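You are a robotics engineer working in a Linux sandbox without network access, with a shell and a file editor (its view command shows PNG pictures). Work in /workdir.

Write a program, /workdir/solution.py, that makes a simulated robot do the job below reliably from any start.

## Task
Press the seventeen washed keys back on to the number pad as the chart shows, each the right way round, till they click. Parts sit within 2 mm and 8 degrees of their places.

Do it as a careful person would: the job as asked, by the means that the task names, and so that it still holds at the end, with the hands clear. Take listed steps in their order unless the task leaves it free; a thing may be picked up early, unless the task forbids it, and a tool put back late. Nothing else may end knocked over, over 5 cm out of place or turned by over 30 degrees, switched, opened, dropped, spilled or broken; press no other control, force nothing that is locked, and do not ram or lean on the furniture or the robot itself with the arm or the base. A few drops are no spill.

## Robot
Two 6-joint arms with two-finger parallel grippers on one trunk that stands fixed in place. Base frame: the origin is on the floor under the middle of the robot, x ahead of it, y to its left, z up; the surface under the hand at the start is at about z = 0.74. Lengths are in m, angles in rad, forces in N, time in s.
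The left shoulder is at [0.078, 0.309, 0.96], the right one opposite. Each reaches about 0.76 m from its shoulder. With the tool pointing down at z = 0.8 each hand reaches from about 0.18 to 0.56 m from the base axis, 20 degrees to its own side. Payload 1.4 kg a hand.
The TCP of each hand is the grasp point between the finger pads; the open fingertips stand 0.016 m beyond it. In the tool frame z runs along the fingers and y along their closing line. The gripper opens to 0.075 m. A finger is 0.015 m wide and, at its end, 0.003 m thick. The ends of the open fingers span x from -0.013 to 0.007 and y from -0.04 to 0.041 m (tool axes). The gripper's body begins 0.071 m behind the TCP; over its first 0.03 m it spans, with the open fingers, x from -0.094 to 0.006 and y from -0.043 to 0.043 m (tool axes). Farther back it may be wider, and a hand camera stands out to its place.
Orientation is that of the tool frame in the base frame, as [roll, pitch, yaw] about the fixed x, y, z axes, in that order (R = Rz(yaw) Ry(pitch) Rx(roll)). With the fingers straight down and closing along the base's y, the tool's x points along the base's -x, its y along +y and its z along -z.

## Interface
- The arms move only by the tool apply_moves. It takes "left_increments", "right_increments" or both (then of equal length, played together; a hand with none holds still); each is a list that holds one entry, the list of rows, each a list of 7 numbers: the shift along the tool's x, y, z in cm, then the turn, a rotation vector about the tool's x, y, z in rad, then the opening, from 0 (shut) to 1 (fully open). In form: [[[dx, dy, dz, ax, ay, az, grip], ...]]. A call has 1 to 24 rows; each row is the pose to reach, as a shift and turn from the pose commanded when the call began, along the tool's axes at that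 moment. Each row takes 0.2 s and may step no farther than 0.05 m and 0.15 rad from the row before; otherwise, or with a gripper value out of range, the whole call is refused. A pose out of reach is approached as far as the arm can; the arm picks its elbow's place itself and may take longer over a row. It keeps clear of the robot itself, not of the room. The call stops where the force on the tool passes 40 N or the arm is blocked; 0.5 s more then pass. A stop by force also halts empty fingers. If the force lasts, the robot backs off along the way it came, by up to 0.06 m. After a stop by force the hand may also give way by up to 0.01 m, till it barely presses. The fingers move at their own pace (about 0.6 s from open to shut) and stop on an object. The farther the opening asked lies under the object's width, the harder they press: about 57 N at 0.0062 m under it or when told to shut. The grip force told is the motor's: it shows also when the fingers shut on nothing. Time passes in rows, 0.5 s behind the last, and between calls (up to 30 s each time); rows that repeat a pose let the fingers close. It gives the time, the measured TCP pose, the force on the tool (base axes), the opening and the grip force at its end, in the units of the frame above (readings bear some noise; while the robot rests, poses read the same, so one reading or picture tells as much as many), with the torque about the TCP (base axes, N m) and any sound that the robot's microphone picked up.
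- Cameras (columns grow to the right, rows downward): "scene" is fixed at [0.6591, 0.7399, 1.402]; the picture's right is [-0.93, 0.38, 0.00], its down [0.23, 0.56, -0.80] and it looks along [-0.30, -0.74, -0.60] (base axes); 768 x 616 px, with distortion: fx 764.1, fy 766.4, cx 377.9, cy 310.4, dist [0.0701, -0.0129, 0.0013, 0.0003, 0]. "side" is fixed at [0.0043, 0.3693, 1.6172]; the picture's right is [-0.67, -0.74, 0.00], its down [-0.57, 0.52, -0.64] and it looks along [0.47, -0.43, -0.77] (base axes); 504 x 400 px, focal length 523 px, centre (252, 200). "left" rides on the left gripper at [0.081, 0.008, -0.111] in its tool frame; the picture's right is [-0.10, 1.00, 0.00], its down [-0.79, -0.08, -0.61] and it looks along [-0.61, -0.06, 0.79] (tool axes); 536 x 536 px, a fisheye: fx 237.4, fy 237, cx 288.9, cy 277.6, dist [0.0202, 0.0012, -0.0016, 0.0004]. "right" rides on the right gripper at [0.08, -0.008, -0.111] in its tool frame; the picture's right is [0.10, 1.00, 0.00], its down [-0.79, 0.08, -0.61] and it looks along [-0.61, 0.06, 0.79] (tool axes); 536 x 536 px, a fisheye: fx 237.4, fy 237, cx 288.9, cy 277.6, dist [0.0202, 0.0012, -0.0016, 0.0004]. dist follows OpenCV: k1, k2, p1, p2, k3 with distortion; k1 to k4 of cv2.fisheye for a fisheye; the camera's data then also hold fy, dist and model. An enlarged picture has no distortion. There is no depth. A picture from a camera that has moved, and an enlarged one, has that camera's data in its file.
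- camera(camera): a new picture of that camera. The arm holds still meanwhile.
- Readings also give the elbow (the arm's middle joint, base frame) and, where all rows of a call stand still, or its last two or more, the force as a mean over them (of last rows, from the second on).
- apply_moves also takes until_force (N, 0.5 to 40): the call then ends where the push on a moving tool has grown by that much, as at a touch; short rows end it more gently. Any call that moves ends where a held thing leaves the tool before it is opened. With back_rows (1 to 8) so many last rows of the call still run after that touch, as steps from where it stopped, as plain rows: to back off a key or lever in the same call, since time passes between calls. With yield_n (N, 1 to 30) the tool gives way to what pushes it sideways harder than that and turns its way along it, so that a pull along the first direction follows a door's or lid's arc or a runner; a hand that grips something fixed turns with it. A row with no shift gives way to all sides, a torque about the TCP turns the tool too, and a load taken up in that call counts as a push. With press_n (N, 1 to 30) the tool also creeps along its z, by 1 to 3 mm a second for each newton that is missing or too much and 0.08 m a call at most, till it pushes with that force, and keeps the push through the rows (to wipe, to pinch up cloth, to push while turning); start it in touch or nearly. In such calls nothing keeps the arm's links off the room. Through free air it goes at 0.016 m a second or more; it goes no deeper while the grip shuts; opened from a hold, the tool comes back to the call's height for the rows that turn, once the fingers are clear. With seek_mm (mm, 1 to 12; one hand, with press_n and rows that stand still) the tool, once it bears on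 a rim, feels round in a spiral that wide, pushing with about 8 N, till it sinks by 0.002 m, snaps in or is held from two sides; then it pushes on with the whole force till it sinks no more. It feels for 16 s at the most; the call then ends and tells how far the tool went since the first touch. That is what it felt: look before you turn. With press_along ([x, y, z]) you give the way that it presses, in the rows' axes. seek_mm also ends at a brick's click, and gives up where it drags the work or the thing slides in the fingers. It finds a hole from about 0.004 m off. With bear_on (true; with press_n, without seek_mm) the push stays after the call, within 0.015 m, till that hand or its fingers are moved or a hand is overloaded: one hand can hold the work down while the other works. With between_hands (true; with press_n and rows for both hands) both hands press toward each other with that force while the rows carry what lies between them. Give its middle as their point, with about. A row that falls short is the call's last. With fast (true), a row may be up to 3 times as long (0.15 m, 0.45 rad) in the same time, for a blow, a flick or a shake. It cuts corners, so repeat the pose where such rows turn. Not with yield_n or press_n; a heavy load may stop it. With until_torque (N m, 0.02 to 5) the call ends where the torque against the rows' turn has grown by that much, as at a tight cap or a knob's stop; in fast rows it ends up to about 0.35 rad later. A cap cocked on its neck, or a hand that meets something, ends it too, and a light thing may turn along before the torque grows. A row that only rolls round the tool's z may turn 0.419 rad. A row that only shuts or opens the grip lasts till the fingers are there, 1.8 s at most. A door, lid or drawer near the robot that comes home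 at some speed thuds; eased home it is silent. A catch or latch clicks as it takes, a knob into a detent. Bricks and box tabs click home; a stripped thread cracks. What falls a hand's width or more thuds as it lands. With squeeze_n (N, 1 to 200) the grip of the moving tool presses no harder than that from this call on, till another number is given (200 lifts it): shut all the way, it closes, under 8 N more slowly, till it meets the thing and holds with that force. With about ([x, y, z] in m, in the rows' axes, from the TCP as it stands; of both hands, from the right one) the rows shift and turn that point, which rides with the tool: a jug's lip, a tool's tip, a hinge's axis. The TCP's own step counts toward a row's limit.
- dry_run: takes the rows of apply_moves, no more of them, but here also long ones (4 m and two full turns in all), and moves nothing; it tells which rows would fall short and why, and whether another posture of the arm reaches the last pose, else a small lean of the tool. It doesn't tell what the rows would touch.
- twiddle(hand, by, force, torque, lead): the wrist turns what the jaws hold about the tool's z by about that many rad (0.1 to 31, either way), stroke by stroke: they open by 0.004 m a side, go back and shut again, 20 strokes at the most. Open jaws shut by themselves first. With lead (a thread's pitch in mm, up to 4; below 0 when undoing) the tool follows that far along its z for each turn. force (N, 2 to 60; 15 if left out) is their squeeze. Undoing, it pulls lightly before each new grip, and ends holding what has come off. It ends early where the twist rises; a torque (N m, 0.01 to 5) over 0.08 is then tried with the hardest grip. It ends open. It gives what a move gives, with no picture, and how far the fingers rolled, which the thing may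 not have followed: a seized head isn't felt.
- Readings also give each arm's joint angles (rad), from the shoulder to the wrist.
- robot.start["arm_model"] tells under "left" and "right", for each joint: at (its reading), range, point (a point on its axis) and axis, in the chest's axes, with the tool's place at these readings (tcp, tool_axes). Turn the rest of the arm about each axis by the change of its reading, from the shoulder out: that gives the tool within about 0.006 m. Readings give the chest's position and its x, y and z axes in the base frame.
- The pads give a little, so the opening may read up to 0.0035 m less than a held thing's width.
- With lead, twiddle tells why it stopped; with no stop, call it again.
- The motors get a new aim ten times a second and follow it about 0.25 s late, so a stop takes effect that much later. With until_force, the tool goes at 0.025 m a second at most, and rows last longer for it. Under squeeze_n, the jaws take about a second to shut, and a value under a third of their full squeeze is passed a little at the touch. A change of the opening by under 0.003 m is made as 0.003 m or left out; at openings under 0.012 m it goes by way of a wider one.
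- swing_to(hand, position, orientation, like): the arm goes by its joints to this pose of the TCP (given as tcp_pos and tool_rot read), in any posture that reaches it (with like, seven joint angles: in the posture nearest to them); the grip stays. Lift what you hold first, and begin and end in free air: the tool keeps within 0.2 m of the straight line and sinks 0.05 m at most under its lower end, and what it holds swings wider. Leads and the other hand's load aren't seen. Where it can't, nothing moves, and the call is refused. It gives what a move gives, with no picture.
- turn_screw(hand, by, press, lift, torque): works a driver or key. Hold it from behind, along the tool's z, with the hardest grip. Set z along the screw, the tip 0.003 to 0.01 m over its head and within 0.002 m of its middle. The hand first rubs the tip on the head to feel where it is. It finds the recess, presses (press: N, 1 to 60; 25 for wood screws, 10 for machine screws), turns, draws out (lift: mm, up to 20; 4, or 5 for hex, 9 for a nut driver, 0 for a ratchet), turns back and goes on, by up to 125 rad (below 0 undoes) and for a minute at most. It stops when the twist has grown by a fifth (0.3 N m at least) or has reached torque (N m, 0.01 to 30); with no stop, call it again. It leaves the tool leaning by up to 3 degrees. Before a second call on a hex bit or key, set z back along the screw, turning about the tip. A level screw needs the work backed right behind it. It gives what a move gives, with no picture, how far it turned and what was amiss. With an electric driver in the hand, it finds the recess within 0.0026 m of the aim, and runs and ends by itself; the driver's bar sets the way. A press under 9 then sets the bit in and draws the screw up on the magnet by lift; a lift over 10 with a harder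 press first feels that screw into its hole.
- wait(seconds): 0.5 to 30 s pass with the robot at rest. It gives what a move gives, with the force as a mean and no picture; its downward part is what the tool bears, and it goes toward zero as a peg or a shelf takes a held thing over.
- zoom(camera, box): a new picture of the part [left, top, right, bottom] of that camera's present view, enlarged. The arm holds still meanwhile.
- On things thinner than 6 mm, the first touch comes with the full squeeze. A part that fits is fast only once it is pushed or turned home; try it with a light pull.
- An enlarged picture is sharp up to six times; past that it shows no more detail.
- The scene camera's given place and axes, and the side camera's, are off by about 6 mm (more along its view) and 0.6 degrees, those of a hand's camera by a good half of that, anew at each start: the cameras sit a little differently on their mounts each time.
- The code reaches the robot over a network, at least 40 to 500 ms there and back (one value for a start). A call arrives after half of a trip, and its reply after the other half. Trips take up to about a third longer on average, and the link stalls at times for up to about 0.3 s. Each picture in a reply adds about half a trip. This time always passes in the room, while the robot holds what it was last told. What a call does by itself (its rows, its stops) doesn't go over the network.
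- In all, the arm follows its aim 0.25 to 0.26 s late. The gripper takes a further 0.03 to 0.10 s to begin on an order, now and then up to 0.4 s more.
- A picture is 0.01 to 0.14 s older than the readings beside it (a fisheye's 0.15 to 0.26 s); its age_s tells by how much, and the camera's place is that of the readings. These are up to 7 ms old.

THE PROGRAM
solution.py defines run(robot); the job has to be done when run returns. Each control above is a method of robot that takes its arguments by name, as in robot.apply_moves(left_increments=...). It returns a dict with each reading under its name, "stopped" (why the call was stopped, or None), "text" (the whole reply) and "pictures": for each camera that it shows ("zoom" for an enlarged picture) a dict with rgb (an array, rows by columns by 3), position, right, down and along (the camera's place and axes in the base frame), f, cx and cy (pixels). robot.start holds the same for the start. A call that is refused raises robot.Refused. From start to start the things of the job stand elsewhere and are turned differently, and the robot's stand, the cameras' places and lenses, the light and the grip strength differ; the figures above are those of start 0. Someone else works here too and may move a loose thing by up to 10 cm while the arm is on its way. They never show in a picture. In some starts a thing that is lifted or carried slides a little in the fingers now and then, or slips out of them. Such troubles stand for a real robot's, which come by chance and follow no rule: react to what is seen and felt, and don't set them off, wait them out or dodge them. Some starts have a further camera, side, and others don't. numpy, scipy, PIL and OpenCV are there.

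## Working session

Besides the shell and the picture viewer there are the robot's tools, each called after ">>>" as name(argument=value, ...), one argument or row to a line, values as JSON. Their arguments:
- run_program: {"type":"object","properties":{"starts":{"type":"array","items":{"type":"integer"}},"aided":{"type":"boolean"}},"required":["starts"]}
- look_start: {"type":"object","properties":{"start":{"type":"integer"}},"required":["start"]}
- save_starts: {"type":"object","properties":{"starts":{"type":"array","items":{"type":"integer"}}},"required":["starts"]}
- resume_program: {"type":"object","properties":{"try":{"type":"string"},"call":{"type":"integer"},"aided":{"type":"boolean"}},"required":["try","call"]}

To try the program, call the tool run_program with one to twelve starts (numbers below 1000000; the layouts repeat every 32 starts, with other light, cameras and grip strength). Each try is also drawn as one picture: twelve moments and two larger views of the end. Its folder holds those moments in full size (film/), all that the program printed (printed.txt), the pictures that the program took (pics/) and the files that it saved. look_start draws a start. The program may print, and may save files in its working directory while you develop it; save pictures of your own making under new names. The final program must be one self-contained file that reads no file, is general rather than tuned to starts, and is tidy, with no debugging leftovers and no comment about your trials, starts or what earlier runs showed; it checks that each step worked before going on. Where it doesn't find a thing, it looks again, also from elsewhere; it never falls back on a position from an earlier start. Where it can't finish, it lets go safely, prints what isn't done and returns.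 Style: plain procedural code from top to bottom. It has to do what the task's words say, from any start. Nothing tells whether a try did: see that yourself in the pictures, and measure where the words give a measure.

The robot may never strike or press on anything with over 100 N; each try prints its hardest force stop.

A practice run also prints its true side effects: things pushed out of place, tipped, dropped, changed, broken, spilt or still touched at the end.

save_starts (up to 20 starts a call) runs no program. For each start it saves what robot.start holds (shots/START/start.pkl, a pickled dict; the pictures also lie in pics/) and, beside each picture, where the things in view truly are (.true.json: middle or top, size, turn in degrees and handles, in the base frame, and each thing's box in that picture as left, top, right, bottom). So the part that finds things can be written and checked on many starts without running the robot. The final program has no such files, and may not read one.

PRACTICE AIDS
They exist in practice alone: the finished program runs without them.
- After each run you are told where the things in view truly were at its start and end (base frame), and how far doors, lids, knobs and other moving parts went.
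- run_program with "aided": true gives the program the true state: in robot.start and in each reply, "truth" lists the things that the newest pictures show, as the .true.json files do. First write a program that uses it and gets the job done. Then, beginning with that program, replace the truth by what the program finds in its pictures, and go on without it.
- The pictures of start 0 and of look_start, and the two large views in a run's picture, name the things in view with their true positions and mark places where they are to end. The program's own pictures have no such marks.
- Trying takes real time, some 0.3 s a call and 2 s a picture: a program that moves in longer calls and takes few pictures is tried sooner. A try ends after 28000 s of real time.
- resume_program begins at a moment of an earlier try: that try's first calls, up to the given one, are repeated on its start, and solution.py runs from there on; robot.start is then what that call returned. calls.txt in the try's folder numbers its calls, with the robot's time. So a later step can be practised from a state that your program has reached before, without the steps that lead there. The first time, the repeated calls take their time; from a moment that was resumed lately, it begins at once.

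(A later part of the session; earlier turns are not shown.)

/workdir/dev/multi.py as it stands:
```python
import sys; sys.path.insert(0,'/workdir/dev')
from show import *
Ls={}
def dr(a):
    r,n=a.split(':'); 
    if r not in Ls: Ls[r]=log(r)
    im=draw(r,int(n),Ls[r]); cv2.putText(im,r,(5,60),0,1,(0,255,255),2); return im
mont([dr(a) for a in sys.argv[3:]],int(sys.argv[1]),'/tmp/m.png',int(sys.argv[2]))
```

>>> run_program(
  starts=[39,40,41,42,43,45,46,47,48,67,69,70],
  aided=true,
)

```text
start 39: the program ran to its end; ended at 2335 s after 1016 calls; force stops 0; side effects: none; picture: runs/026_start39/film.png
truly, at the start (base frame, m): blue key middle [0.506, -0.262, 0.747], turned -117.0 degrees; grey key middle [0.395, 0.212, 0.747], turned -42.0 degrees; grey key middle [0.326, 0.175, 0.747], turned -60.0 degrees; grey key middle [0.474, 0.083, 0.747], turned -53.0 degrees; white key middle [0.491, -0.147, 0.747], turned -88.0 degrees; white key middle [0.541, 0.141, 0.747], turned -101.0 degrees; white key middle [0.561, -0.332, 0.747], turned -59.0 degrees; grey key middle [0.544, 0.259, 0.747], turned -62.0 degrees; white key middle [0.443, -0.255, 0.747], turned -88.0 degrees; white key middle [0.374, 0.294, 0.747], turned -88.0 degrees; white key middle [0.547, 0.072, 0.747], turned -93.0 degrees; white key middle [0.413, -0.312, 0.747], turned -64.0 degrees; white key middle [0.614, -0.125, 0.747], turned 21.0 degrees; white key middle [0.375, -0.191, 0.747], turned -51.0 degrees; orange key middle [0.445, -0.381, 0.747], turned -88.0 degrees; white key middle [0.555, -0.166, 0.747], turned -32.0 degrees
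truly, at the end (base frame, m): blue key middle [0.532, -0.001, 0.772], turned -90.0 degrees; grey key middle [0.532, -0.02, 0.772], turned -90.0 degrees; grey key middle [0.532, -0.039, 0.772], turned -90.0 degrees; grey key middle [0.532, -0.058, 0.772], turned -90.0 degrees; white key middle [0.513, -0.001, 0.772], turned -90.0 degrees; white key middle [0.513, -0.02, 0.772], turned -90.0 degrees; white key middle [0.512, -0.039, 0.772], turned -90.0 degrees; grey key middle [0.503, -0.058, 0.772], turned -90.0 degrees; white key middle [0.493, -0.001, 0.772], turned -90.0 degrees; white key middle [0.493, -0.02, 0.772], turned -90.0 degrees; white key middle [0.493, -0.039, 0.772], turned -90.0 degrees; white key middle [0.474, -0.001, 0.772], turned -90.0 degrees; white key middle [0.474, -0.02, 0.772], turned -90.0 degrees; white key middle [0.474, -0.039, 0.772], turned -90.0 degrees; orange key middle [0.465, -0.058, 0.772], turned -90.0 degrees; white key middle [0.455, -0.011, 0.772], turned -90.0 degrees
All seventeen keys are home.

start 40: the program ran to its end; ended at 2018 s after 1030 calls; force stops 0; side effects: none; picture: runs/026_start40/film.png
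truly, at the start (base frame, m): blue key middle [0.428, -0.249, 0.747], turned -114.0 degrees; grey key middle [0.498, 0.221, 0.747], turned -103.0 degrees; grey key middle [0.456, 0.184, 0.747], turned -104.0 degrees; grey key middle [0.612, 0.232, 0.747], turned -97.0 degrees; white key middle [0.323, -0.059, 0.747], turned -105.0 degrees; white key middle [0.523, 0.18, 0.747], turned -87.0 degrees; white key middle [0.525, -0.33, 0.747], turned -104.0 degrees; grey key middle [0.507, 0.284, 0.747], turned -89.0 degrees; white key middle [0.437, -0.209, 0.747], turned -126.0 degrees; white key middle [0.452, 0.245, 0.747], turned -90.0 degrees; white key middle [0.552, 0.082, 0.747], turned -65.0 degrees; white key middle [0.444, -0.341, 0.747], turned -49.0 degrees; white key middle [0.594, -0.203, 0.747], turned 6.0 degrees; white key middle [0.431, -0.139, 0.747], turned -100.0 degrees; orange key middle [0.55, -0.387, 0.747], turned -86.0 degrees; white key middle [0.384, -0.159, 0.747], turned 9.0 degrees
truly, at the end (base frame, m): blue key middle [0.532, -0.001, 0.772], turned -90.0 degrees; grey key middle [0.532, -0.02, 0.772], turned -90.0 degrees; grey key middle [0.532, -0.039, 0.772], turned 90.0 degrees; grey key middle [0.532, -0.058, 0.772], turned -90.0 degrees; white key middle [0.513, -0.001, 0.772], turned -90.0 degrees; white key middle [0.513, -0.02, 0.772], turned -90.0 degrees; white key middle [0.513, -0.039, 0.772], turned -90.0 degrees; grey key middle [0.503, -0.058, 0.772], turned -90.0 degrees; white key middle [0.494, -0.001, 0.772], turned -90.0 degrees; white key middle [0.494, -0.02, 0.772], turned -90.0 degrees; white key middle [0.494, -0.039, 0.772], turned -90.0 degrees; white key middle [0.475, -0.001, 0.772], turned -90.0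 degrees; white key middle [0.475, -0.02, 0.772], turned -90.0 degrees; white key middle [0.475, -0.039, 0.772], turned -90.0 degrees; orange key middle [0.465, -0.058, 0.772], turned -90.0 degrees; white key middle [0.455, -0.011, 0.772], turned -90.0 degrees
All seventeen keys are home.

start 41: the program ran to its end; ended at 1825 s after 1020 calls; force stops 0; side effects: none; picture: runs/026_start41/film.png
truly, at the start (base frame, m): blue key middle [0.324, -0.216, 0.747], turned -66.0 degrees; grey key middle [0.383, 0.099, 0.747], turned -40.0 degrees; grey key middle [0.546, 0.03, 0.747], turned -53.0 degrees; grey key middle [0.528, 0.147, 0.747], turned -36.0 degrees; white key middle [0.397, -0.161, 0.747], turned -52.0 degrees; white key middle [0.454, 0.031, 0.747], turned -84.0 degrees; white key middle [0.693, -0.26, 0.747], turned -39.0 degrees; grey key middle [0.494, 0.234, 0.747], turned -81.0 degrees; white key middle [0.433, -0.208, 0.747], turned -111.0 degrees; white key middle [0.358, 0.194, 0.747], turned -105.0 degrees; white key middle [0.37, 0.022, 0.747], turned -30.0 degrees; white key middle [0.514, -0.298, 0.747], turned -75.0 degrees; white key middle [0.615, -0.25, 0.747], turned -37.0 degrees; white key middle [0.558, -0.178, 0.747], turned -38.0 degrees; orange key middle [0.629, -0.373, 0.747], turned -53.0 degrees; white key middle [0.382, -0.239, 0.747], turned 21.0 degrees
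truly, at the end (base frame, m): blue key middle [0.532, -0.051, 0.772], turned -90.0 degrees; grey key middle [0.532, -0.07, 0.772], turned -90.0 degrees; grey key middle [0.532, -0.089, 0.772], turned 0.0 degrees; grey key middle [0.532, -0.108, 0.772], turned -90.0 degrees; white key middle [0.513, -0.051, 0.772], turned -90.0 degrees; white key middle [0.513, -0.07, 0.772], turned -90.0 degrees; white key middle [0.513, -0.089, 0.772], turned -90.0 degrees; grey key middle [0.503, -0.108, 0.772], turned -90.0 degrees; white key middle [0.494, -0.051, 0.772], turned -90.0 degrees; white key middle [0.494, -0.07, 0.772], turned -90.0 degrees; white key middle [0.494, -0.089, 0.772], turned -90.0 degrees; white key middle [0.475, -0.051, 0.772], turned -90.0 degrees; white key middle [0.474, -0.07, 0.772], turned -90.0 degrees; white key middle [0.474, -0.089, 0.772], turned -90.0 degrees; orange key middle [0.465, -0.108, 0.772], turned -90.0 degrees; white key middle [0.455, -0.061, 0.772], turned -90.0 degrees
All seventeen keys are home.

start 42: the program ran to its end; ended at 1879 s after 1129 calls; force stops 0; side effects: none; picture: runs/026_start42/film.png
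truly, at the start (base frame, m): blue key middle [0.338, -0.273, 0.747], turned -115.0 degrees; grey key middle [0.378, 0.118, 0.747], turned -92.0 degrees; grey key middle [0.501, -0.007, 0.747], turned -89.0 degrees; grey key middle [0.61, -0.015, 0.747], turned -36.0 degrees; white key middle [0.452, -0.317, 0.747], turned -86.0 degrees; white key middle [0.593, 0.056, 0.747], turned -127.0 degrees; white key middle [0.5, -0.33, 0.747], turned -103.0 degrees; grey key middle [0.489, 0.153, 0.747], turned -67.0 degrees; white key middle [0.58, -0.333, 0.747], turned 58.0 degrees; white key middle [0.333, 0.079, 0.747], turned -112.0 degrees; white key middle [0.557, -0.034, 0.747], turned -44.0 degrees; white key middle [0.359, -0.345, 0.747], turned -64.0 degrees; white key middle [0.434, -0.217, 0.747], turned -93.0 degrees; white key middle [0.554, -0.211, 0.747], turned -58.0 degrees; orange key middle [0.51, -0.421, 0.747], turned -63.0 degrees; white key middle [0.625, -0.239, 0.747], turned -31.0 degrees
truly, at the end (base frame, m): blue key middle [0.532, -0.101, 0.772], turned -90.0 degrees; grey key middle [0.532, -0.12, 0.772], turned 90.0 degrees; grey key middle [0.532, -0.139, 0.772], turned -90.0 degrees; grey key middle [0.532, -0.158, 0.772], turned -90.0 degrees; white key middle [0.513, -0.101, 0.772], turned -90.0 degrees; white key middle [0.513, -0.12, 0.772], turned -90.0 degrees; white key middle [0.513, -0.139, 0.772], turned -90.0 degrees; grey key middle [0.503, -0.158, 0.772], turned -90.0 degrees; white key middle [0.494, -0.101, 0.772], turned -90.0 degrees; white key middle [0.494, -0.12, 0.772], turned -90.0 degrees; white key middle [0.494, -0.139, 0.772], turned -90.0 degrees; white key middle [0.475, -0.101, 0.772], turned -90.0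 degrees; white key middle [0.475, -0.12, 0.772], turned -90.0 degrees; white key middle [0.475, -0.139, 0.772], turned -90.0 degrees; orange key middle [0.465, -0.158, 0.772], turned -90.0 degrees; white key middle [0.456, -0.11, 0.772], turned -90.0 degrees
All seventeen keys are home.

start 43: the program ran to its end; ended at 2060 s after 1126 calls; force stops 0; side effects: none; picture: runs/026_start43/film.png
truly, at the start (base frame, m): blue key middle [0.492, -0.286, 0.747], turned -68.0 degrees; grey key middle [0.381, 0.114, 0.747], turned -30.0 degrees; grey key middle [0.531, 0.083, 0.747], turned -48.0 degrees; grey key middle [0.491, 0.227, 0.747], turned -97.0 degrees; white key middle [0.512, -0.238, 0.747], turned -84.0 degrees; white key middle [0.594, 0.111, 0.747], turned -80.0 degrees; white key middle [0.64, -0.23, 0.747], turned -76.0 degrees; grey key middle [0.567, 0.267, 0.747], turned -56.0 degrees; white key middle [0.444, -0.153, 0.747], turned -48.0 degrees; white key middle [0.331, 0.267, 0.747], turned -76.0 degrees; white key middle [0.487, 0.085, 0.747], turned -60.0 degrees; white key middle [0.371, -0.238, 0.747], turned -73.0 degrees; white key middle [0.578, -0.196, 0.747], turned -68.0 degrees; white key middle [0.489, -0.179, 0.747], turned -80.0 degrees; orange key middle [0.576, -0.292, 0.747], turned -98.0 degrees; white key middle [0.388, -0.15, 0.747], turned 32.0 degrees
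truly, at the end (base frame, m): blue key middle [0.532, -0.001, 0.772], turned -90.0 degrees; grey key middle [0.532, -0.02, 0.772], turned -90.0 degrees; grey key middle [0.532, -0.039, 0.772], turned -90.0 degrees; grey key middle [0.532, -0.058, 0.772], turned -89.0 degrees; white key middle [0.512, -0.001, 0.772], turned -90.0 degrees; white key middle [0.512, -0.02, 0.772], turned -90.0 degrees; white key middle [0.512, -0.039, 0.772], turned -90.0 degrees; grey key middle [0.503, -0.058, 0.772], turned -90.0 degrees; white key middle [0.493, -0.001, 0.772], turned -90.0 degrees; white key middle [0.493, -0.02, 0.772], turned -90.0 degrees; white key middle [0.493, -0.039, 0.772], turned -90.0 degrees; white key middle [0.474, -0.001, 0.772], turned -90.0 degrees; white key middle [0.474, -0.02, 0.772], turned -90.0 degrees; white key middle [0.474, -0.039, 0.772], turned -90.0 degrees; orange key middle [0.465, -0.058, 0.772], turned -90.0 degrees; white key middle [0.455, -0.011, 0.772], turned -90.0 degrees
All seventeen keys are home.

start 45: the program ran to its end; ended at 1656 s after 964 calls; force stops 0; side effects: none; picture: runs/026_start45/film.png
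truly, at the start (base frame, m): blue key middle [0.442, -0.299, 0.747], turned -72.0 degrees; grey key middle [0.483, 0.193, 0.747], turned -75.0 degrees; grey key middle [0.385, 0.105, 0.747], turned -91.0 degrees; grey key middle [0.54, 0.195, 0.747], turned -81.0 degrees; white key middle [0.38, -0.055, 0.747], turned -61.0 degrees; white key middle [0.55, 0.127, 0.747], turned -116.0 degrees; white key middle [0.641, -0.287, 0.747], turned -43.0 degrees; grey key middle [0.534, 0.31, 0.747], turned -114.0 degrees; white key middle [0.425, -0.247, 0.747], turned -95.0 degrees; white key middle [0.358, 0.287, 0.747], turned -135.0 degrees; white key middle [0.391, 0.021, 0.747], turned -54.0 degrees; white key middle [0.449, -0.379, 0.747], turned -55.0 degrees; white key middle [0.537, -0.216, 0.747], turned -67.0 degrees; white key middle [0.493, -0.17, 0.747], turned -92.0 degrees; orange key middle [0.39, -0.295, 0.747], turned -91.0 degrees; white key middle [0.489, -0.248, 0.747], turned -28.0 degrees
truly, at the end (base frame, m): blue key middle [0.532, -0.001, 0.772], turned -90.0 degrees; grey key middle [0.532, -0.02, 0.772], turned -90.0 degrees; grey key middle [0.532, -0.039, 0.772], turned -90.0 degrees; grey key middle [0.531, -0.058, 0.772], turned -90.0 degrees; white key middle [0.512, -0.001, 0.772], turned -90.0 degrees; white key middle [0.512, -0.02, 0.772], turned -90.0 degrees; white key middle [0.512, -0.039, 0.772], turned -90.0 degrees; grey key middle [0.503, -0.058, 0.772], turned -90.0 degrees; white key middle [0.493, -0.001, 0.772], turned -90.0 degrees; white key middle [0.493, -0.02, 0.772], turned -90.0 degrees; white key middle [0.493, -0.039, 0.772], turned -90.0 degrees; white key middle [0.474, -0.001, 0.772], turned -91.0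 degrees; white key middle [0.474, -0.02, 0.772], turned -90.0 degrees; white key middle [0.474, -0.039, 0.772], turned -90.0 degrees; orange key middle [0.465, -0.058, 0.772], turned -90.0 degrees; white key middle [0.455, -0.011, 0.772], turned -90.0 degrees
All seventeen keys are home.

start 46: the program ran to its end; ended at 1983 s after 1030 calls; force stops 0; side effects: none; picture: runs/026_start46/film.png
truly, at the start (base frame, m): blue key middle [0.462, -0.279, 0.747], turned -121.0 degrees; grey key middle [0.395, 0.112, 0.747], turned -84.0 degrees; grey key middle [0.464, 0.209, 0.747], turned -94.0 degrees; grey key middle [0.533, 0.215, 0.747], turned -56.0 degrees; white key middle [0.348, -0.078, 0.747], turned -85.0 degrees; white key middle [0.571, 0.156, 0.747], turned -94.0 degrees; white key middle [0.518, -0.27, 0.747], turned -57.0 degrees; grey key middle [0.583, 0.296, 0.747], turned -120.0 degrees; white key middle [0.625, -0.267, 0.747], turned -144.0 degrees; white key middle [0.385, 0.151, 0.747], turned -115.0 degrees; white key middle [0.565, 0.073, 0.747], turned -89.0 degrees; white key middle [0.549, -0.232, 0.747], turned -85.0 degrees; white key middle [0.577, -0.169, 0.747], turned -41.0 degrees; white key middle [0.504, -0.218, 0.747], turned -47.0 degrees; orange key middle [0.387, -0.242, 0.747], turned -62.0 degrees; white key middle [0.38, -0.176, 0.747], turned -21.0 degrees
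truly, at the end (base frame, m): blue key middle [0.532, -0.001, 0.772], turned -90.0 degrees; grey key middle [0.532, -0.02, 0.772], turned -90.0 degrees; grey key middle [0.532, -0.039, 0.772], turned 0.0 degrees; grey key middle [0.532, -0.058, 0.772], turned -91.0 degrees; white key middle [0.513, -0.001, 0.772], turned -90.0 degrees; white key middle [0.513, -0.02, 0.772], turned -90.0 degrees; white key middle [0.512, -0.039, 0.772], turned -90.0 degrees; grey key middle [0.503, -0.058, 0.772], turned -90.0 degrees; white key middle [0.493, -0.001, 0.772], turned -90.0 degrees; white key middle [0.493, -0.02, 0.772], turned -90.0 degrees; white key middle [0.493, -0.039, 0.772], turned -90.0 degrees; white key middle [0.474, -0.001, 0.772], turned -90.0 degrees; white key middle [0.474, -0.02, 0.772], turned -90.0 degrees; white key middle [0.474, -0.039, 0.772], turned -90.0 degrees; orange key middle [0.465, -0.058, 0.772], turned -90.0 degrees; white key middle [0.455, -0.011, 0.772], turned -90.0 degrees
All seventeen keys are home.

start 47: the program ran to its end; ended at 2347 s after 1087 calls; force stops 0; side effects: none; picture: runs/026_start47/film.png
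truly, at the start (base frame, m): blue key middle [0.494, -0.232, 0.747], turned -122.0 degrees; grey key middle [0.5, 0.197, 0.747], turned -78.0 degrees; grey key middle [0.364, 0.082, 0.747], turned -103.0 degrees; grey key middle [0.575, 0.174, 0.747], turned -51.0 degrees; white key middle [0.33, -0.108, 0.747], turned -54.0 degrees; white key middle [0.611, 0.069, 0.747], turned -138.0 degrees; white key middle [0.602, -0.279, 0.747], turned -95.0 degrees; grey key middle [0.582, 0.293, 0.747], turned -50.0 degrees; white key middle [0.433, -0.247, 0.747], turned -146.0 degrees; white key middle [0.399, 0.274, 0.747], turned -83.0 degrees; white key middle [0.422, 0.061, 0.747], turned -78.0 degrees; white key middle [0.534, -0.376, 0.747], turned -105.0 degrees; white key middle [0.453, -0.207, 0.747], turned -71.0 degrees; white key middle [0.416, -0.155, 0.747], turned -55.0 degrees; orange key middle [0.499, -0.32, 0.747], turned -78.0 degrees; white key middle [0.495, -0.272, 0.747], turned -8.0 degrees
truly, at the end (base frame, m): blue key middle [0.532, -0.001, 0.772], turned -90.0 degrees; grey key middle [0.532, -0.02, 0.772], turned -90.0 degrees; grey key middle [0.532, -0.039, 0.772], turned -90.0 degrees; grey key middle [0.341, -0.032, 0.747], turned -90.0 degrees; white key middle [0.513, -0.001, 0.772], turned -90.0 degrees; white key middle [0.513, -0.02, 0.772], turned -90.0 degrees; white key middle [0.512, -0.039, 0.772], turned -90.0 degrees; grey key middle [0.503, -0.058, 0.772], turned -90.0 degrees; white key middle [0.493, -0.001, 0.772], turned -90.0 degrees; white key middle [0.493, -0.02, 0.772], turned -90.0 degrees; white key middle [0.493, -0.039, 0.772], turned -90.0 degrees; white key middle [0.474, -0.001, 0.772], turned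 -90.0 degrees; white key middle [0.474, -0.02, 0.772], turned -90.0 degrees; white key middle [0.474, -0.039, 0.772], turned -90.0 degrees; orange key middle [0.465, -0.058, 0.772], turned -90.0 degrees; white key middle [0.455, -0.011, 0.772], turned -90.0 degrees
Not done: these keys are not home: -

start 48: the program ran to its end; ended at 2005 s after 1085 calls; force stops 0; side effects: none; picture: runs/026_start48/film.png
truly, at the start (base frame, m): blue key middle [0.368, -0.036, 0.747], turned -112.0 degrees; grey key middle [0.373, 0.261, 0.747], turned -66.0 degrees; grey key middle [0.445, 0.288, 0.747], turned -74.0 degrees; grey key middle [0.512, 0.275, 0.747], turned -44.0 degrees; white key middle [0.501, -0.128, 0.747], turned -61.0 degrees; white key middle [0.586, 0.153, 0.747], turned -99.0 degrees; white key middle [0.6, -0.142, 0.747], turned -56.0 degrees; grey key middle [0.615, 0.262, 0.747], turned -51.0 degrees; white key middle [0.557, -0.128, 0.747], turned -137.0 degrees; white key middle [0.381, 0.305, 0.747], turned -74.0 degrees; white key middle [0.39, 0.208, 0.747], turned -57.0 degrees; white key middle [0.435, -0.29, 0.747], turned -66.0 degrees; white key middle [0.608, 0.036, 0.747], turned -45.0 degrees; white key middle [0.416, -0.068, 0.747], turned -67.0 degrees; orange key middle [0.375, -0.144, 0.747], turned -108.0 degrees; white key middle [0.584, -0.202, 0.747], turned 6.0 degrees
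truly, at the end (base frame, m): blue key middle [0.532, 0.098, 0.772], turned -91.0 degrees; grey key middle [0.532, 0.079, 0.772], turned -90.0 degrees; grey key middle [0.532, 0.06, 0.772], turned -90.0 degrees; grey key middle [0.532, 0.041, 0.772], turned -90.0 degrees; white key middle [0.513, 0.098, 0.772], turned -90.0 degrees; white key middle [0.513, 0.079, 0.772], turned -90.0 degrees; white key middle [0.513, 0.06, 0.772], turned -90.0 degrees; grey key middle [0.503, 0.041, 0.772], turned -90.0 degrees; white key middle [0.494, 0.098, 0.772], turned -90.0 degrees; white key middle [0.494, 0.079, 0.772], turned -90.0 degrees; white key middle [0.494, 0.06, 0.772], turned -90.0 degrees; white key middle [0.475, 0.098, 0.772], turned -90.0 degrees; white key middle [0.475, 0.079, 0.772], turned -90.0 degrees; white key middle [0.475, 0.06, 0.772], turned -90.0 degrees; orange key middle [0.465, 0.041, 0.772], turned -90.0 degrees; white key middle [0.456, 0.089, 0.772], turned -90.0 degrees
All seventeen keys are home.

start 67: the program ran to its end; ended at 2010 s after 1177 calls; force stops 0; side effects: none; picture: runs/026_start67/film.png
truly, at the start (base frame, m): blue key middle [0.541, -0.197, 0.747], turned -75.0 degrees; grey key middle [0.427, 0.027, 0.747], turned -53.0 degrees; grey key middle [0.43, 0.085, 0.747], turned -90.0 degrees; grey key middle [0.531, 0.136, 0.747], turned -54.0 degrees; white key middle [0.387, -0.159, 0.747], turned -80.0 degrees; white key middle [0.53, 0.029, 0.747], turned -127.0 degrees; white key middle [0.569, -0.4, 0.747], turned -66.0 degrees; grey key middle [0.599, 0.24, 0.747], turned -98.0 degrees; white key middle [0.603, -0.197, 0.747], turned -140.0 degrees; white key middle [0.499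, 0.239, 0.747], turned -97.0 degrees; white key middle [0.592, 0.043, 0.747], turned -53.0 degrees; white key middle [0.599, -0.443, 0.747], turned -89.0 degrees; white key middle [0.586, -0.266, 0.747], turned -99.0 degrees; white key middle [0.462, -0.217, 0.747], turned -55.0 degrees; orange key middle [0.44, -0.296, 0.747], turned -89.0 degrees; white key middle [0.544, -0.345, 0.747], turned 18.0 degrees
truly, at the end (base frame, m): blue key middle [0.582, -0.052, 0.772], turned -90.0 degrees; grey key middle [0.582, -0.071, 0.772], turned -90.0 degrees; grey key middle [0.582, -0.09, 0.772], turned -90.0 degrees; grey key middle [0.582, -0.109, 0.772], turned -90.0 degrees; white key middle [0.563, -0.052, 0.772], turned -90.0 degrees; white key middle [0.563, -0.071, 0.772], turned -90.0 degrees; white key middle [0.563, -0.09, 0.772], turned -90.0 degrees; grey key middle [0.553, -0.109, 0.772], turned -90.0 degrees; white key middle [0.544, -0.052, 0.772], turned -91.0 degrees; white key middle [0.544, -0.071, 0.772], turned -91.0 degrees; white key middle [0.544, -0.09, 0.772], turned -91.0 degrees; white key middle [0.525, -0.052, 0.772], turned -90.0 degrees; white key middle [0.525, -0.071, 0.772], turned -90.0 degrees; white key middle [0.525, -0.09, 0.772], turned -90.0 degrees; orange key middle [0.515, -0.109, 0.772], turned -90.0 degrees; white key middle [0.506, -0.061, 0.772], turned -91.0 degrees
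All seventeen keys are home.

start 69: the program ran to its end; ended at 2753 s after 1268 calls; force stops 0; side effects: none; picture: runs/026_start69/film.png
truly, at the start (base frame, m): blue key middle [0.504, -0.231, 0.747], turned -129.0 degrees; grey key middle [0.551, 0.112, 0.747], turned -64.0 degrees; grey key middle [0.449, 0.086, 0.747], turned -46.0 degrees; grey key middle [0.494, 0.124, 0.747], turned -82.0 degrees; white key middle [0.452, -0.181, 0.747], turned -82.0 degrees; white key middle [0.625, 0.053, 0.747], turned -81.0 degrees; white key middle [0.549, -0.447, 0.747], turned -94.0 degrees; grey key middle [0.561, 0.16, 0.747], turned -104.0 degrees; white key middle [0.572, -0.242, 0.747], turned -138.0 degrees; white key middle [0.5, 0.184, 0.747], turned -102.0 degrees; white key middle [0.431, 0.037, 0.747], turned -70.0 degrees; white key middle [0.592, -0.408, 0.747], turned -81.0 degrees; white key middle [0.487, -0.285, 0.747], turned -41.0 degrees; white key middle [0.63, -0.21, 0.747], turned -33.0 degrees; orange key middle [0.434, -0.358, 0.747], turned -49.0 degrees; white key middle [0.538, -0.338, 0.747], turned 10.0 degrees
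truly, at the end (base frame, m): blue key middle [0.582, -0.102, 0.772], turned -90.0 degrees; grey key middle [0.582, -0.121, 0.772], turned -90.0 degrees; grey key middle [0.582, -0.14, 0.772], turned -90.0 degrees; grey key middle [0.582, -0.159, 0.772], turned -90.0 degrees; white key middle [0.563, -0.102, 0.772], turned -90.0 degrees; white key middle [0.563, -0.121, 0.772], turned -90.0 degrees; white key middle [0.563, -0.14, 0.772], turned -90.0 degrees; grey key middle [0.553, -0.159, 0.772], turned -90.0 degrees; white key middle [0.544, -0.102, 0.772], turned -90.0 degrees; white key middle [0.544, -0.121, 0.772], turned -90.0 degrees; white key middle [0.544, -0.14, 0.772], turned -90.0 degrees; white key middle [0.539, -0.073, 0.751], turned -22.0 degrees; white key middle [0.525, -0.121, 0.772], turned -90.0 degrees; white key middle [0.525, -0.14, 0.772], turned -90.0 degrees; orange key middle [0.515, -0.159, 0.772], turned -90.0 degrees; white key middle [0.506, -0.111, 0.772], turned -90.0 degrees
Not done: these keys are not home: 1

start 70: the program ran to its end; ended at 2141 s after 1191 calls; force stops 0; side effects: none; picture: runs/026_start70/film.png
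truly, at the start (base frame, m): blue key middle [0.31, -0.129, 0.747], turned -133.0 degrees; grey key middle [0.6, 0.145, 0.747], turned -76.0 degrees; grey key middle [0.31, 0.185, 0.747], turned -50.0 degrees; grey key middle [0.566, 0.203, 0.747], turned -30.0 degrees; white key middle [0.437, -0.146, 0.747], turned -85.0 degrees; white key middle [0.431, 0.176, 0.747], turned -102.0 degrees; white key middle [0.51, -0.227, 0.747], turned -79.0 degrees; grey key middle [0.368, 0.148, 0.747], turned -125.0 degrees; white key middle [0.461, -0.252, 0.747], turned 168.0 degrees; white key middle [0.508, 0.179, 0.747], turned -95.0 degrees; white key middle [0.388, 0.101, 0.747], turned -32.0 degrees; white key middle [0.404, -0.303, 0.747], turned -88.0 degrees; white key middle [0.531, -0.129, 0.747], turned -52.0 degrees; white key middle [0.383, -0.178, 0.747], turned -64.0 degrees; orange key middle [0.385, -0.36, 0.747], turned -97.0 degrees; white key middle [0.606, -0.154, 0.747], turned -14.0 degrees
truly, at the end (base frame, m): blue key middle [0.532, -0.002, 0.772], turned -90.0 degrees; grey key middle [0.532, -0.021, 0.772], turned 90.0 degrees; grey key middle [0.532, -0.04, 0.772], turned -89.0 degrees; grey key middle [0.532, -0.059, 0.772], turned -90.0 degrees; white key middle [0.513, -0.002, 0.772], turned -90.0 degrees; white key middle [0.513, -0.021, 0.772], turned -89.0 degrees; white key middle [0.513, -0.04, 0.772], turned -90.0 degrees; grey key middle [0.504, -0.059, 0.772], turned -90.0 degrees; white key middle [0.494, -0.002, 0.772], turned -91.0 degrees; white key middle [0.494, -0.021, 0.772], turned -90.0 degrees; white key middle [0.494, -0.04, 0.772], turned -90.0 degrees; white key middle [0.475, -0.002, 0.772], turned -90.0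 degrees; white key middle [0.475, -0.021, 0.772], turned -90.0 degrees; white key middle [0.475, -0.04, 0.772], turned -90.0 degrees; orange key middle [0.465, -0.059, 0.772], turned -90.0 degrees; white key middle [0.456, -0.011, 0.772], turned -90.0 degrees
All seventeen keys are home.
```

```bash
cd /workdir; python dev/story.py 026 | cut -c1-900; grep -n '"/"\|"x"\|"-"\|"+"' src/15_legends.py | cut -c1-250; head -8 src/15_legends.py | cut -c1-200
```

```text
39 Num / xr x - 7 
   DROP 7@103 chg106 scoop108:18 7(t180) chg116- 7(t105) chg123- 7 8 9 
   DROP 9@148 chg151 scoop153:14 9(t105) 9(t105) 9r 9 4 5 6 +r + 1 
   DROP 1@224 chg227- 1(t105) 1r 1 2 3 0 Del Enter
40 Num / xr x 
   DROP x@80 chg87 scoop89:18 x -r - 7r 7 8 
   DROP 8@134 chg137 scoop139:18 8(t180) 8(t105) chg153- 8 9 4 5 6 +r + 1 2r 2 
   DROP 2@249 chg252 scoop254:18 2(t105) chg262- 2 3 0 Del Enter
41 Num / aside@66 / x 
   DROP x@80 chg83- x(t104) chg91- x -r - 7 8 aside@133 8 9r 9 4 5r 5 6 +r + 
   DROP +@195 chg198- + 1 2 
   DROP 2@227 chg230 scoop232:18 2(t105) 2 3 0 Del Enterr Enter
42 Num / 
   DROP /@86 chg93 scoop95:18 /(t104) / x - 7 8r 8 9 4r 4 5 6 +r unseen@225 +r + 1 2 3 aside@270 3 0 Del Enter
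43 Num / x unseen@88 xr x -r - 7 
   DROP 7@120 chg123- 7(t180) 7(t105) chg137- 7r 7 8 9 
   DROP 9@182 chg185 SLIP scoop187:0 chg189 scoop191:18 9(t105) 9(t107) 9 4 5r 5 6 +r + 1 2 3 0 
   DROP 0@296 0 Del Enter
45 Num / x -r - 7 aside@114 7 8 9r 9 4 5 
   DROP 5@162 chg165 scoop167:24 SLIP 5(t105) chg176- 5 6 +r + 1 2 3 0 Del Enter
46 Num / xr x 
   DROP x@88 chg91 scoop93:18 x(t104) chg101- xr x -r - 7 8 9 4r 4 5 6 +r + 1 2 3 
   DROP 3@249 chg252 scoop254:18 3 0 
   DROP 0@275 0 Del Enter
47 Num / x -r -r -r -r -r -r -r -r -r -r -r -r -r -r -r -r -r -r -r -r -r -r -r -r 7 8 
   DROP 8@170 chg173 scoop175:19 8 9 4 5 6 +r + 1 2 3 0 Del Enter
48 Num / x 
   DROP x@72 Px - 7r 7 8 
   DROP 8@103 chg106 scoop108:14 8(t105) chg116- 8 9r 9 
   DROP 9@159 chg162 scoop164:18 9(t180) 9(t105) chg177- 9r 9 4r 4 5 6 + 1r 1 2 3 
   DROP 3@278 chg281- 3 0r 0 
   DROP 0@301 0 Del Enter
67 Num / x -r - 7 8r 8 9 4 aside@136 4 
   DROP 4@142 chg145- 4(t180) 4(t105) chg157- 4r 4 5r 5 6r 6 +r + 1 2 3 0r 0 
   DROP 0@267 0 Del Enter 
   DROP Enter@294 chg297- Enter(t179) Enter(t105) chg316- Enter
69 Num /r / x -r - 7 8r 8 unseen@106 8 9 4 5r 5 
   DROP 5@146 chg149 scoop151:18 5 6 +r + 1 
   DROP 1@191 chg194- chg247- chg301 scoop303:0 chg305 scoop307:0 chg309 scoop311:1 2 3 0 Del Enter
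70 Num / 
   DROP /@73 chg76 SLIP scoop78:0 chg80- /(t105) /r unseen@91 / x -r - 7 
   DROP 7@134 chg141 scoop143:18 7(t180) 7(t105) chg156- 7 8 8 9 4r 4 
   DROP 4@223 chg228- 4r 4 5 6 +r + 1 
   DROP 1@281 chg284- 1(t105) chg291- 1 2 3 0 Del Enter
26:    "/": "12,42 10,39 -25,-35 -24,-37 -13,-42 -8,-36 25,35 24,37",
27:    "x": "-26,36 -35,25 -12,2 -12,0 -35,-24 -36,-26 -25,-36 0,-11 24,-35 26,-35 36,-25 12,1 35,24 35,27 25,36 0,11 "
29:    "-": "-44,6 -44,-5 -42,-8 42,-8 44,-6 44,6 42,8 -42,8",
30:    "+": "6,44 -6,44 -8,43 -8,8 -42,7 -44,6 -44,-6 -43,-8 -8,-9 -8,-40 -6,-44 6,-44 8,-43 8,-10 8,-8 42,-8 44,-6 "
# Outlines of the printed legends in tenths of a mm from the middle of the key's top; "|" begins a new loop.
FIGURE_BAR = "-30,-55 30,-55 30,-44 -30,-44"
LEGENDS = {
    "0": "-3,51 -14,48 -21,40 -25,27 -26,8 -24,-5 -19,-16 -12,-23 0,-25 12,-22 20,-14 24,0 25,19 23,33 17,44 9,50 | "
         "-3,41 2,40 7,38 9,33 11,24 9,-4 6,-11 1,-14 -5,-13 -9,-10 -12,3 -11,30 -8,38",
    "1": "-5,51 -24,38 -24,28 -8,38 -6,38 -5,-13 -7,-14 -24,-15 -25,-24 26,-25 27,-24 27,-15 11,-15 9,-13 9,51",
    "2": "-16,48 -24,41 -27,33 -26,30 -13,29 -9,38 -5,40 0,40 5,39 7,36 9,27 3,18 -15,3 -23,-7 -28,-15 -28,-25 "
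         "24,-25 24,-13 -10,-13 -5,-5 14,10 20,18 24,27 24,35 21,42 14,48 6,51 -7,51",
```

```bash
cd /workdir && grep -A3 "^KEY - " runs/026_start47/dbg.txt | grep "KEY\|relay" | head -14 | cut -c1-170; grep -A12 "FORCED DROP 1" runs/026_start69/dbg.txt | cut -c1-200;  grep -A3 "CHANGE \(247\|301\|305\)" runs/026_start69/dbg.txt | cut -c1-200; python dev/multi.py 4 390 26.69:194 26.69:301 26.69:302 26.69:303 26.69:306 26.69:307 26.42:225 26.43:88
```

```text
KEY - cost inf ('right', 25) t 486.9 call 216 [579.1 162.5 750.1] -52 0
  relay cost 1.5
  relay - left 32 [340. -40. 740.] -91 0
KEY - cost inf ('right', 25) t 531.8 call 232 [336.5 -37.6 746.2] -91 0
  relay cost 0.6
  relay - right 20 [340. -40. 740.] -91 0
KEY - cost inf ('right', 25) t 569.9 call 247 [336.5 -43.3 746. ] -91 0
  relay cost 0.6
  relay - right 20 [340. -40. 740.] -91 0
KEY - cost inf ('right', 25) t 597.4 call 260 [336.3 -43.  745.7] -91 0
  relay cost 0.6
  relay - right 20 [340. -40. 740.] -91 0
KEY - cost inf ('right', 25) t 624.0 call 273 [336.7 -43.2 745.8] -91 0
  relay cost 0.6
FORCED DROP 1 191
  SET ASIDE 1 0.0
   check 192 {'1': inf}
   check 193 {'1': inf}
  CHANGE 194 [] True None
  read 196 - 0.63 0.30 [533.7 -56.9 741.1] 0
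  read 214 - 0.65 0.12 [523.9 -57.5 738.7] -110
  fallen 214 (1, 1) 0.26 [531.2 -53.9 747.2] 105
  read 229 Enter 0.48 0.35 [ 546.7 -192.2  739. ] -89
  read 242 - 0.59 0.07 [ 658.1 -831.1  740.6] -67
  fallen 242 (1, 1) 0.27 [ 645.2 -843.7  751.7] 105
   check 246 {'1': inf}
  CHANGE 247 [] True None
  CHANGE 247 [] True None
  read 249 - 0.52 0.30 [ 540.5 -183.5  741.8] -89
  read 250 / 0.63 0.12 [542.3 -69.6 743.6] -135
  read 268 - 0.65 0.08 [524.2 -56.4 737.6] 72
--
  CHANGE 301 [1333] [-43.8 -15.2  27.5] ('right', array([1.2, 4.4, 3. ]))
     trim 6 5.08 -> 0.64
  SCOOP 303 0.0004
   check 304 {'1': inf}
  CHANGE 305 [1372] [-48.6 -11.8  27.5] ('right', array([-4.5, -0. ,  3. ]))
     trim 1 5.61 -> 0.58
  SCOOP 307 0.0
   check 308 {'1': inf}
```

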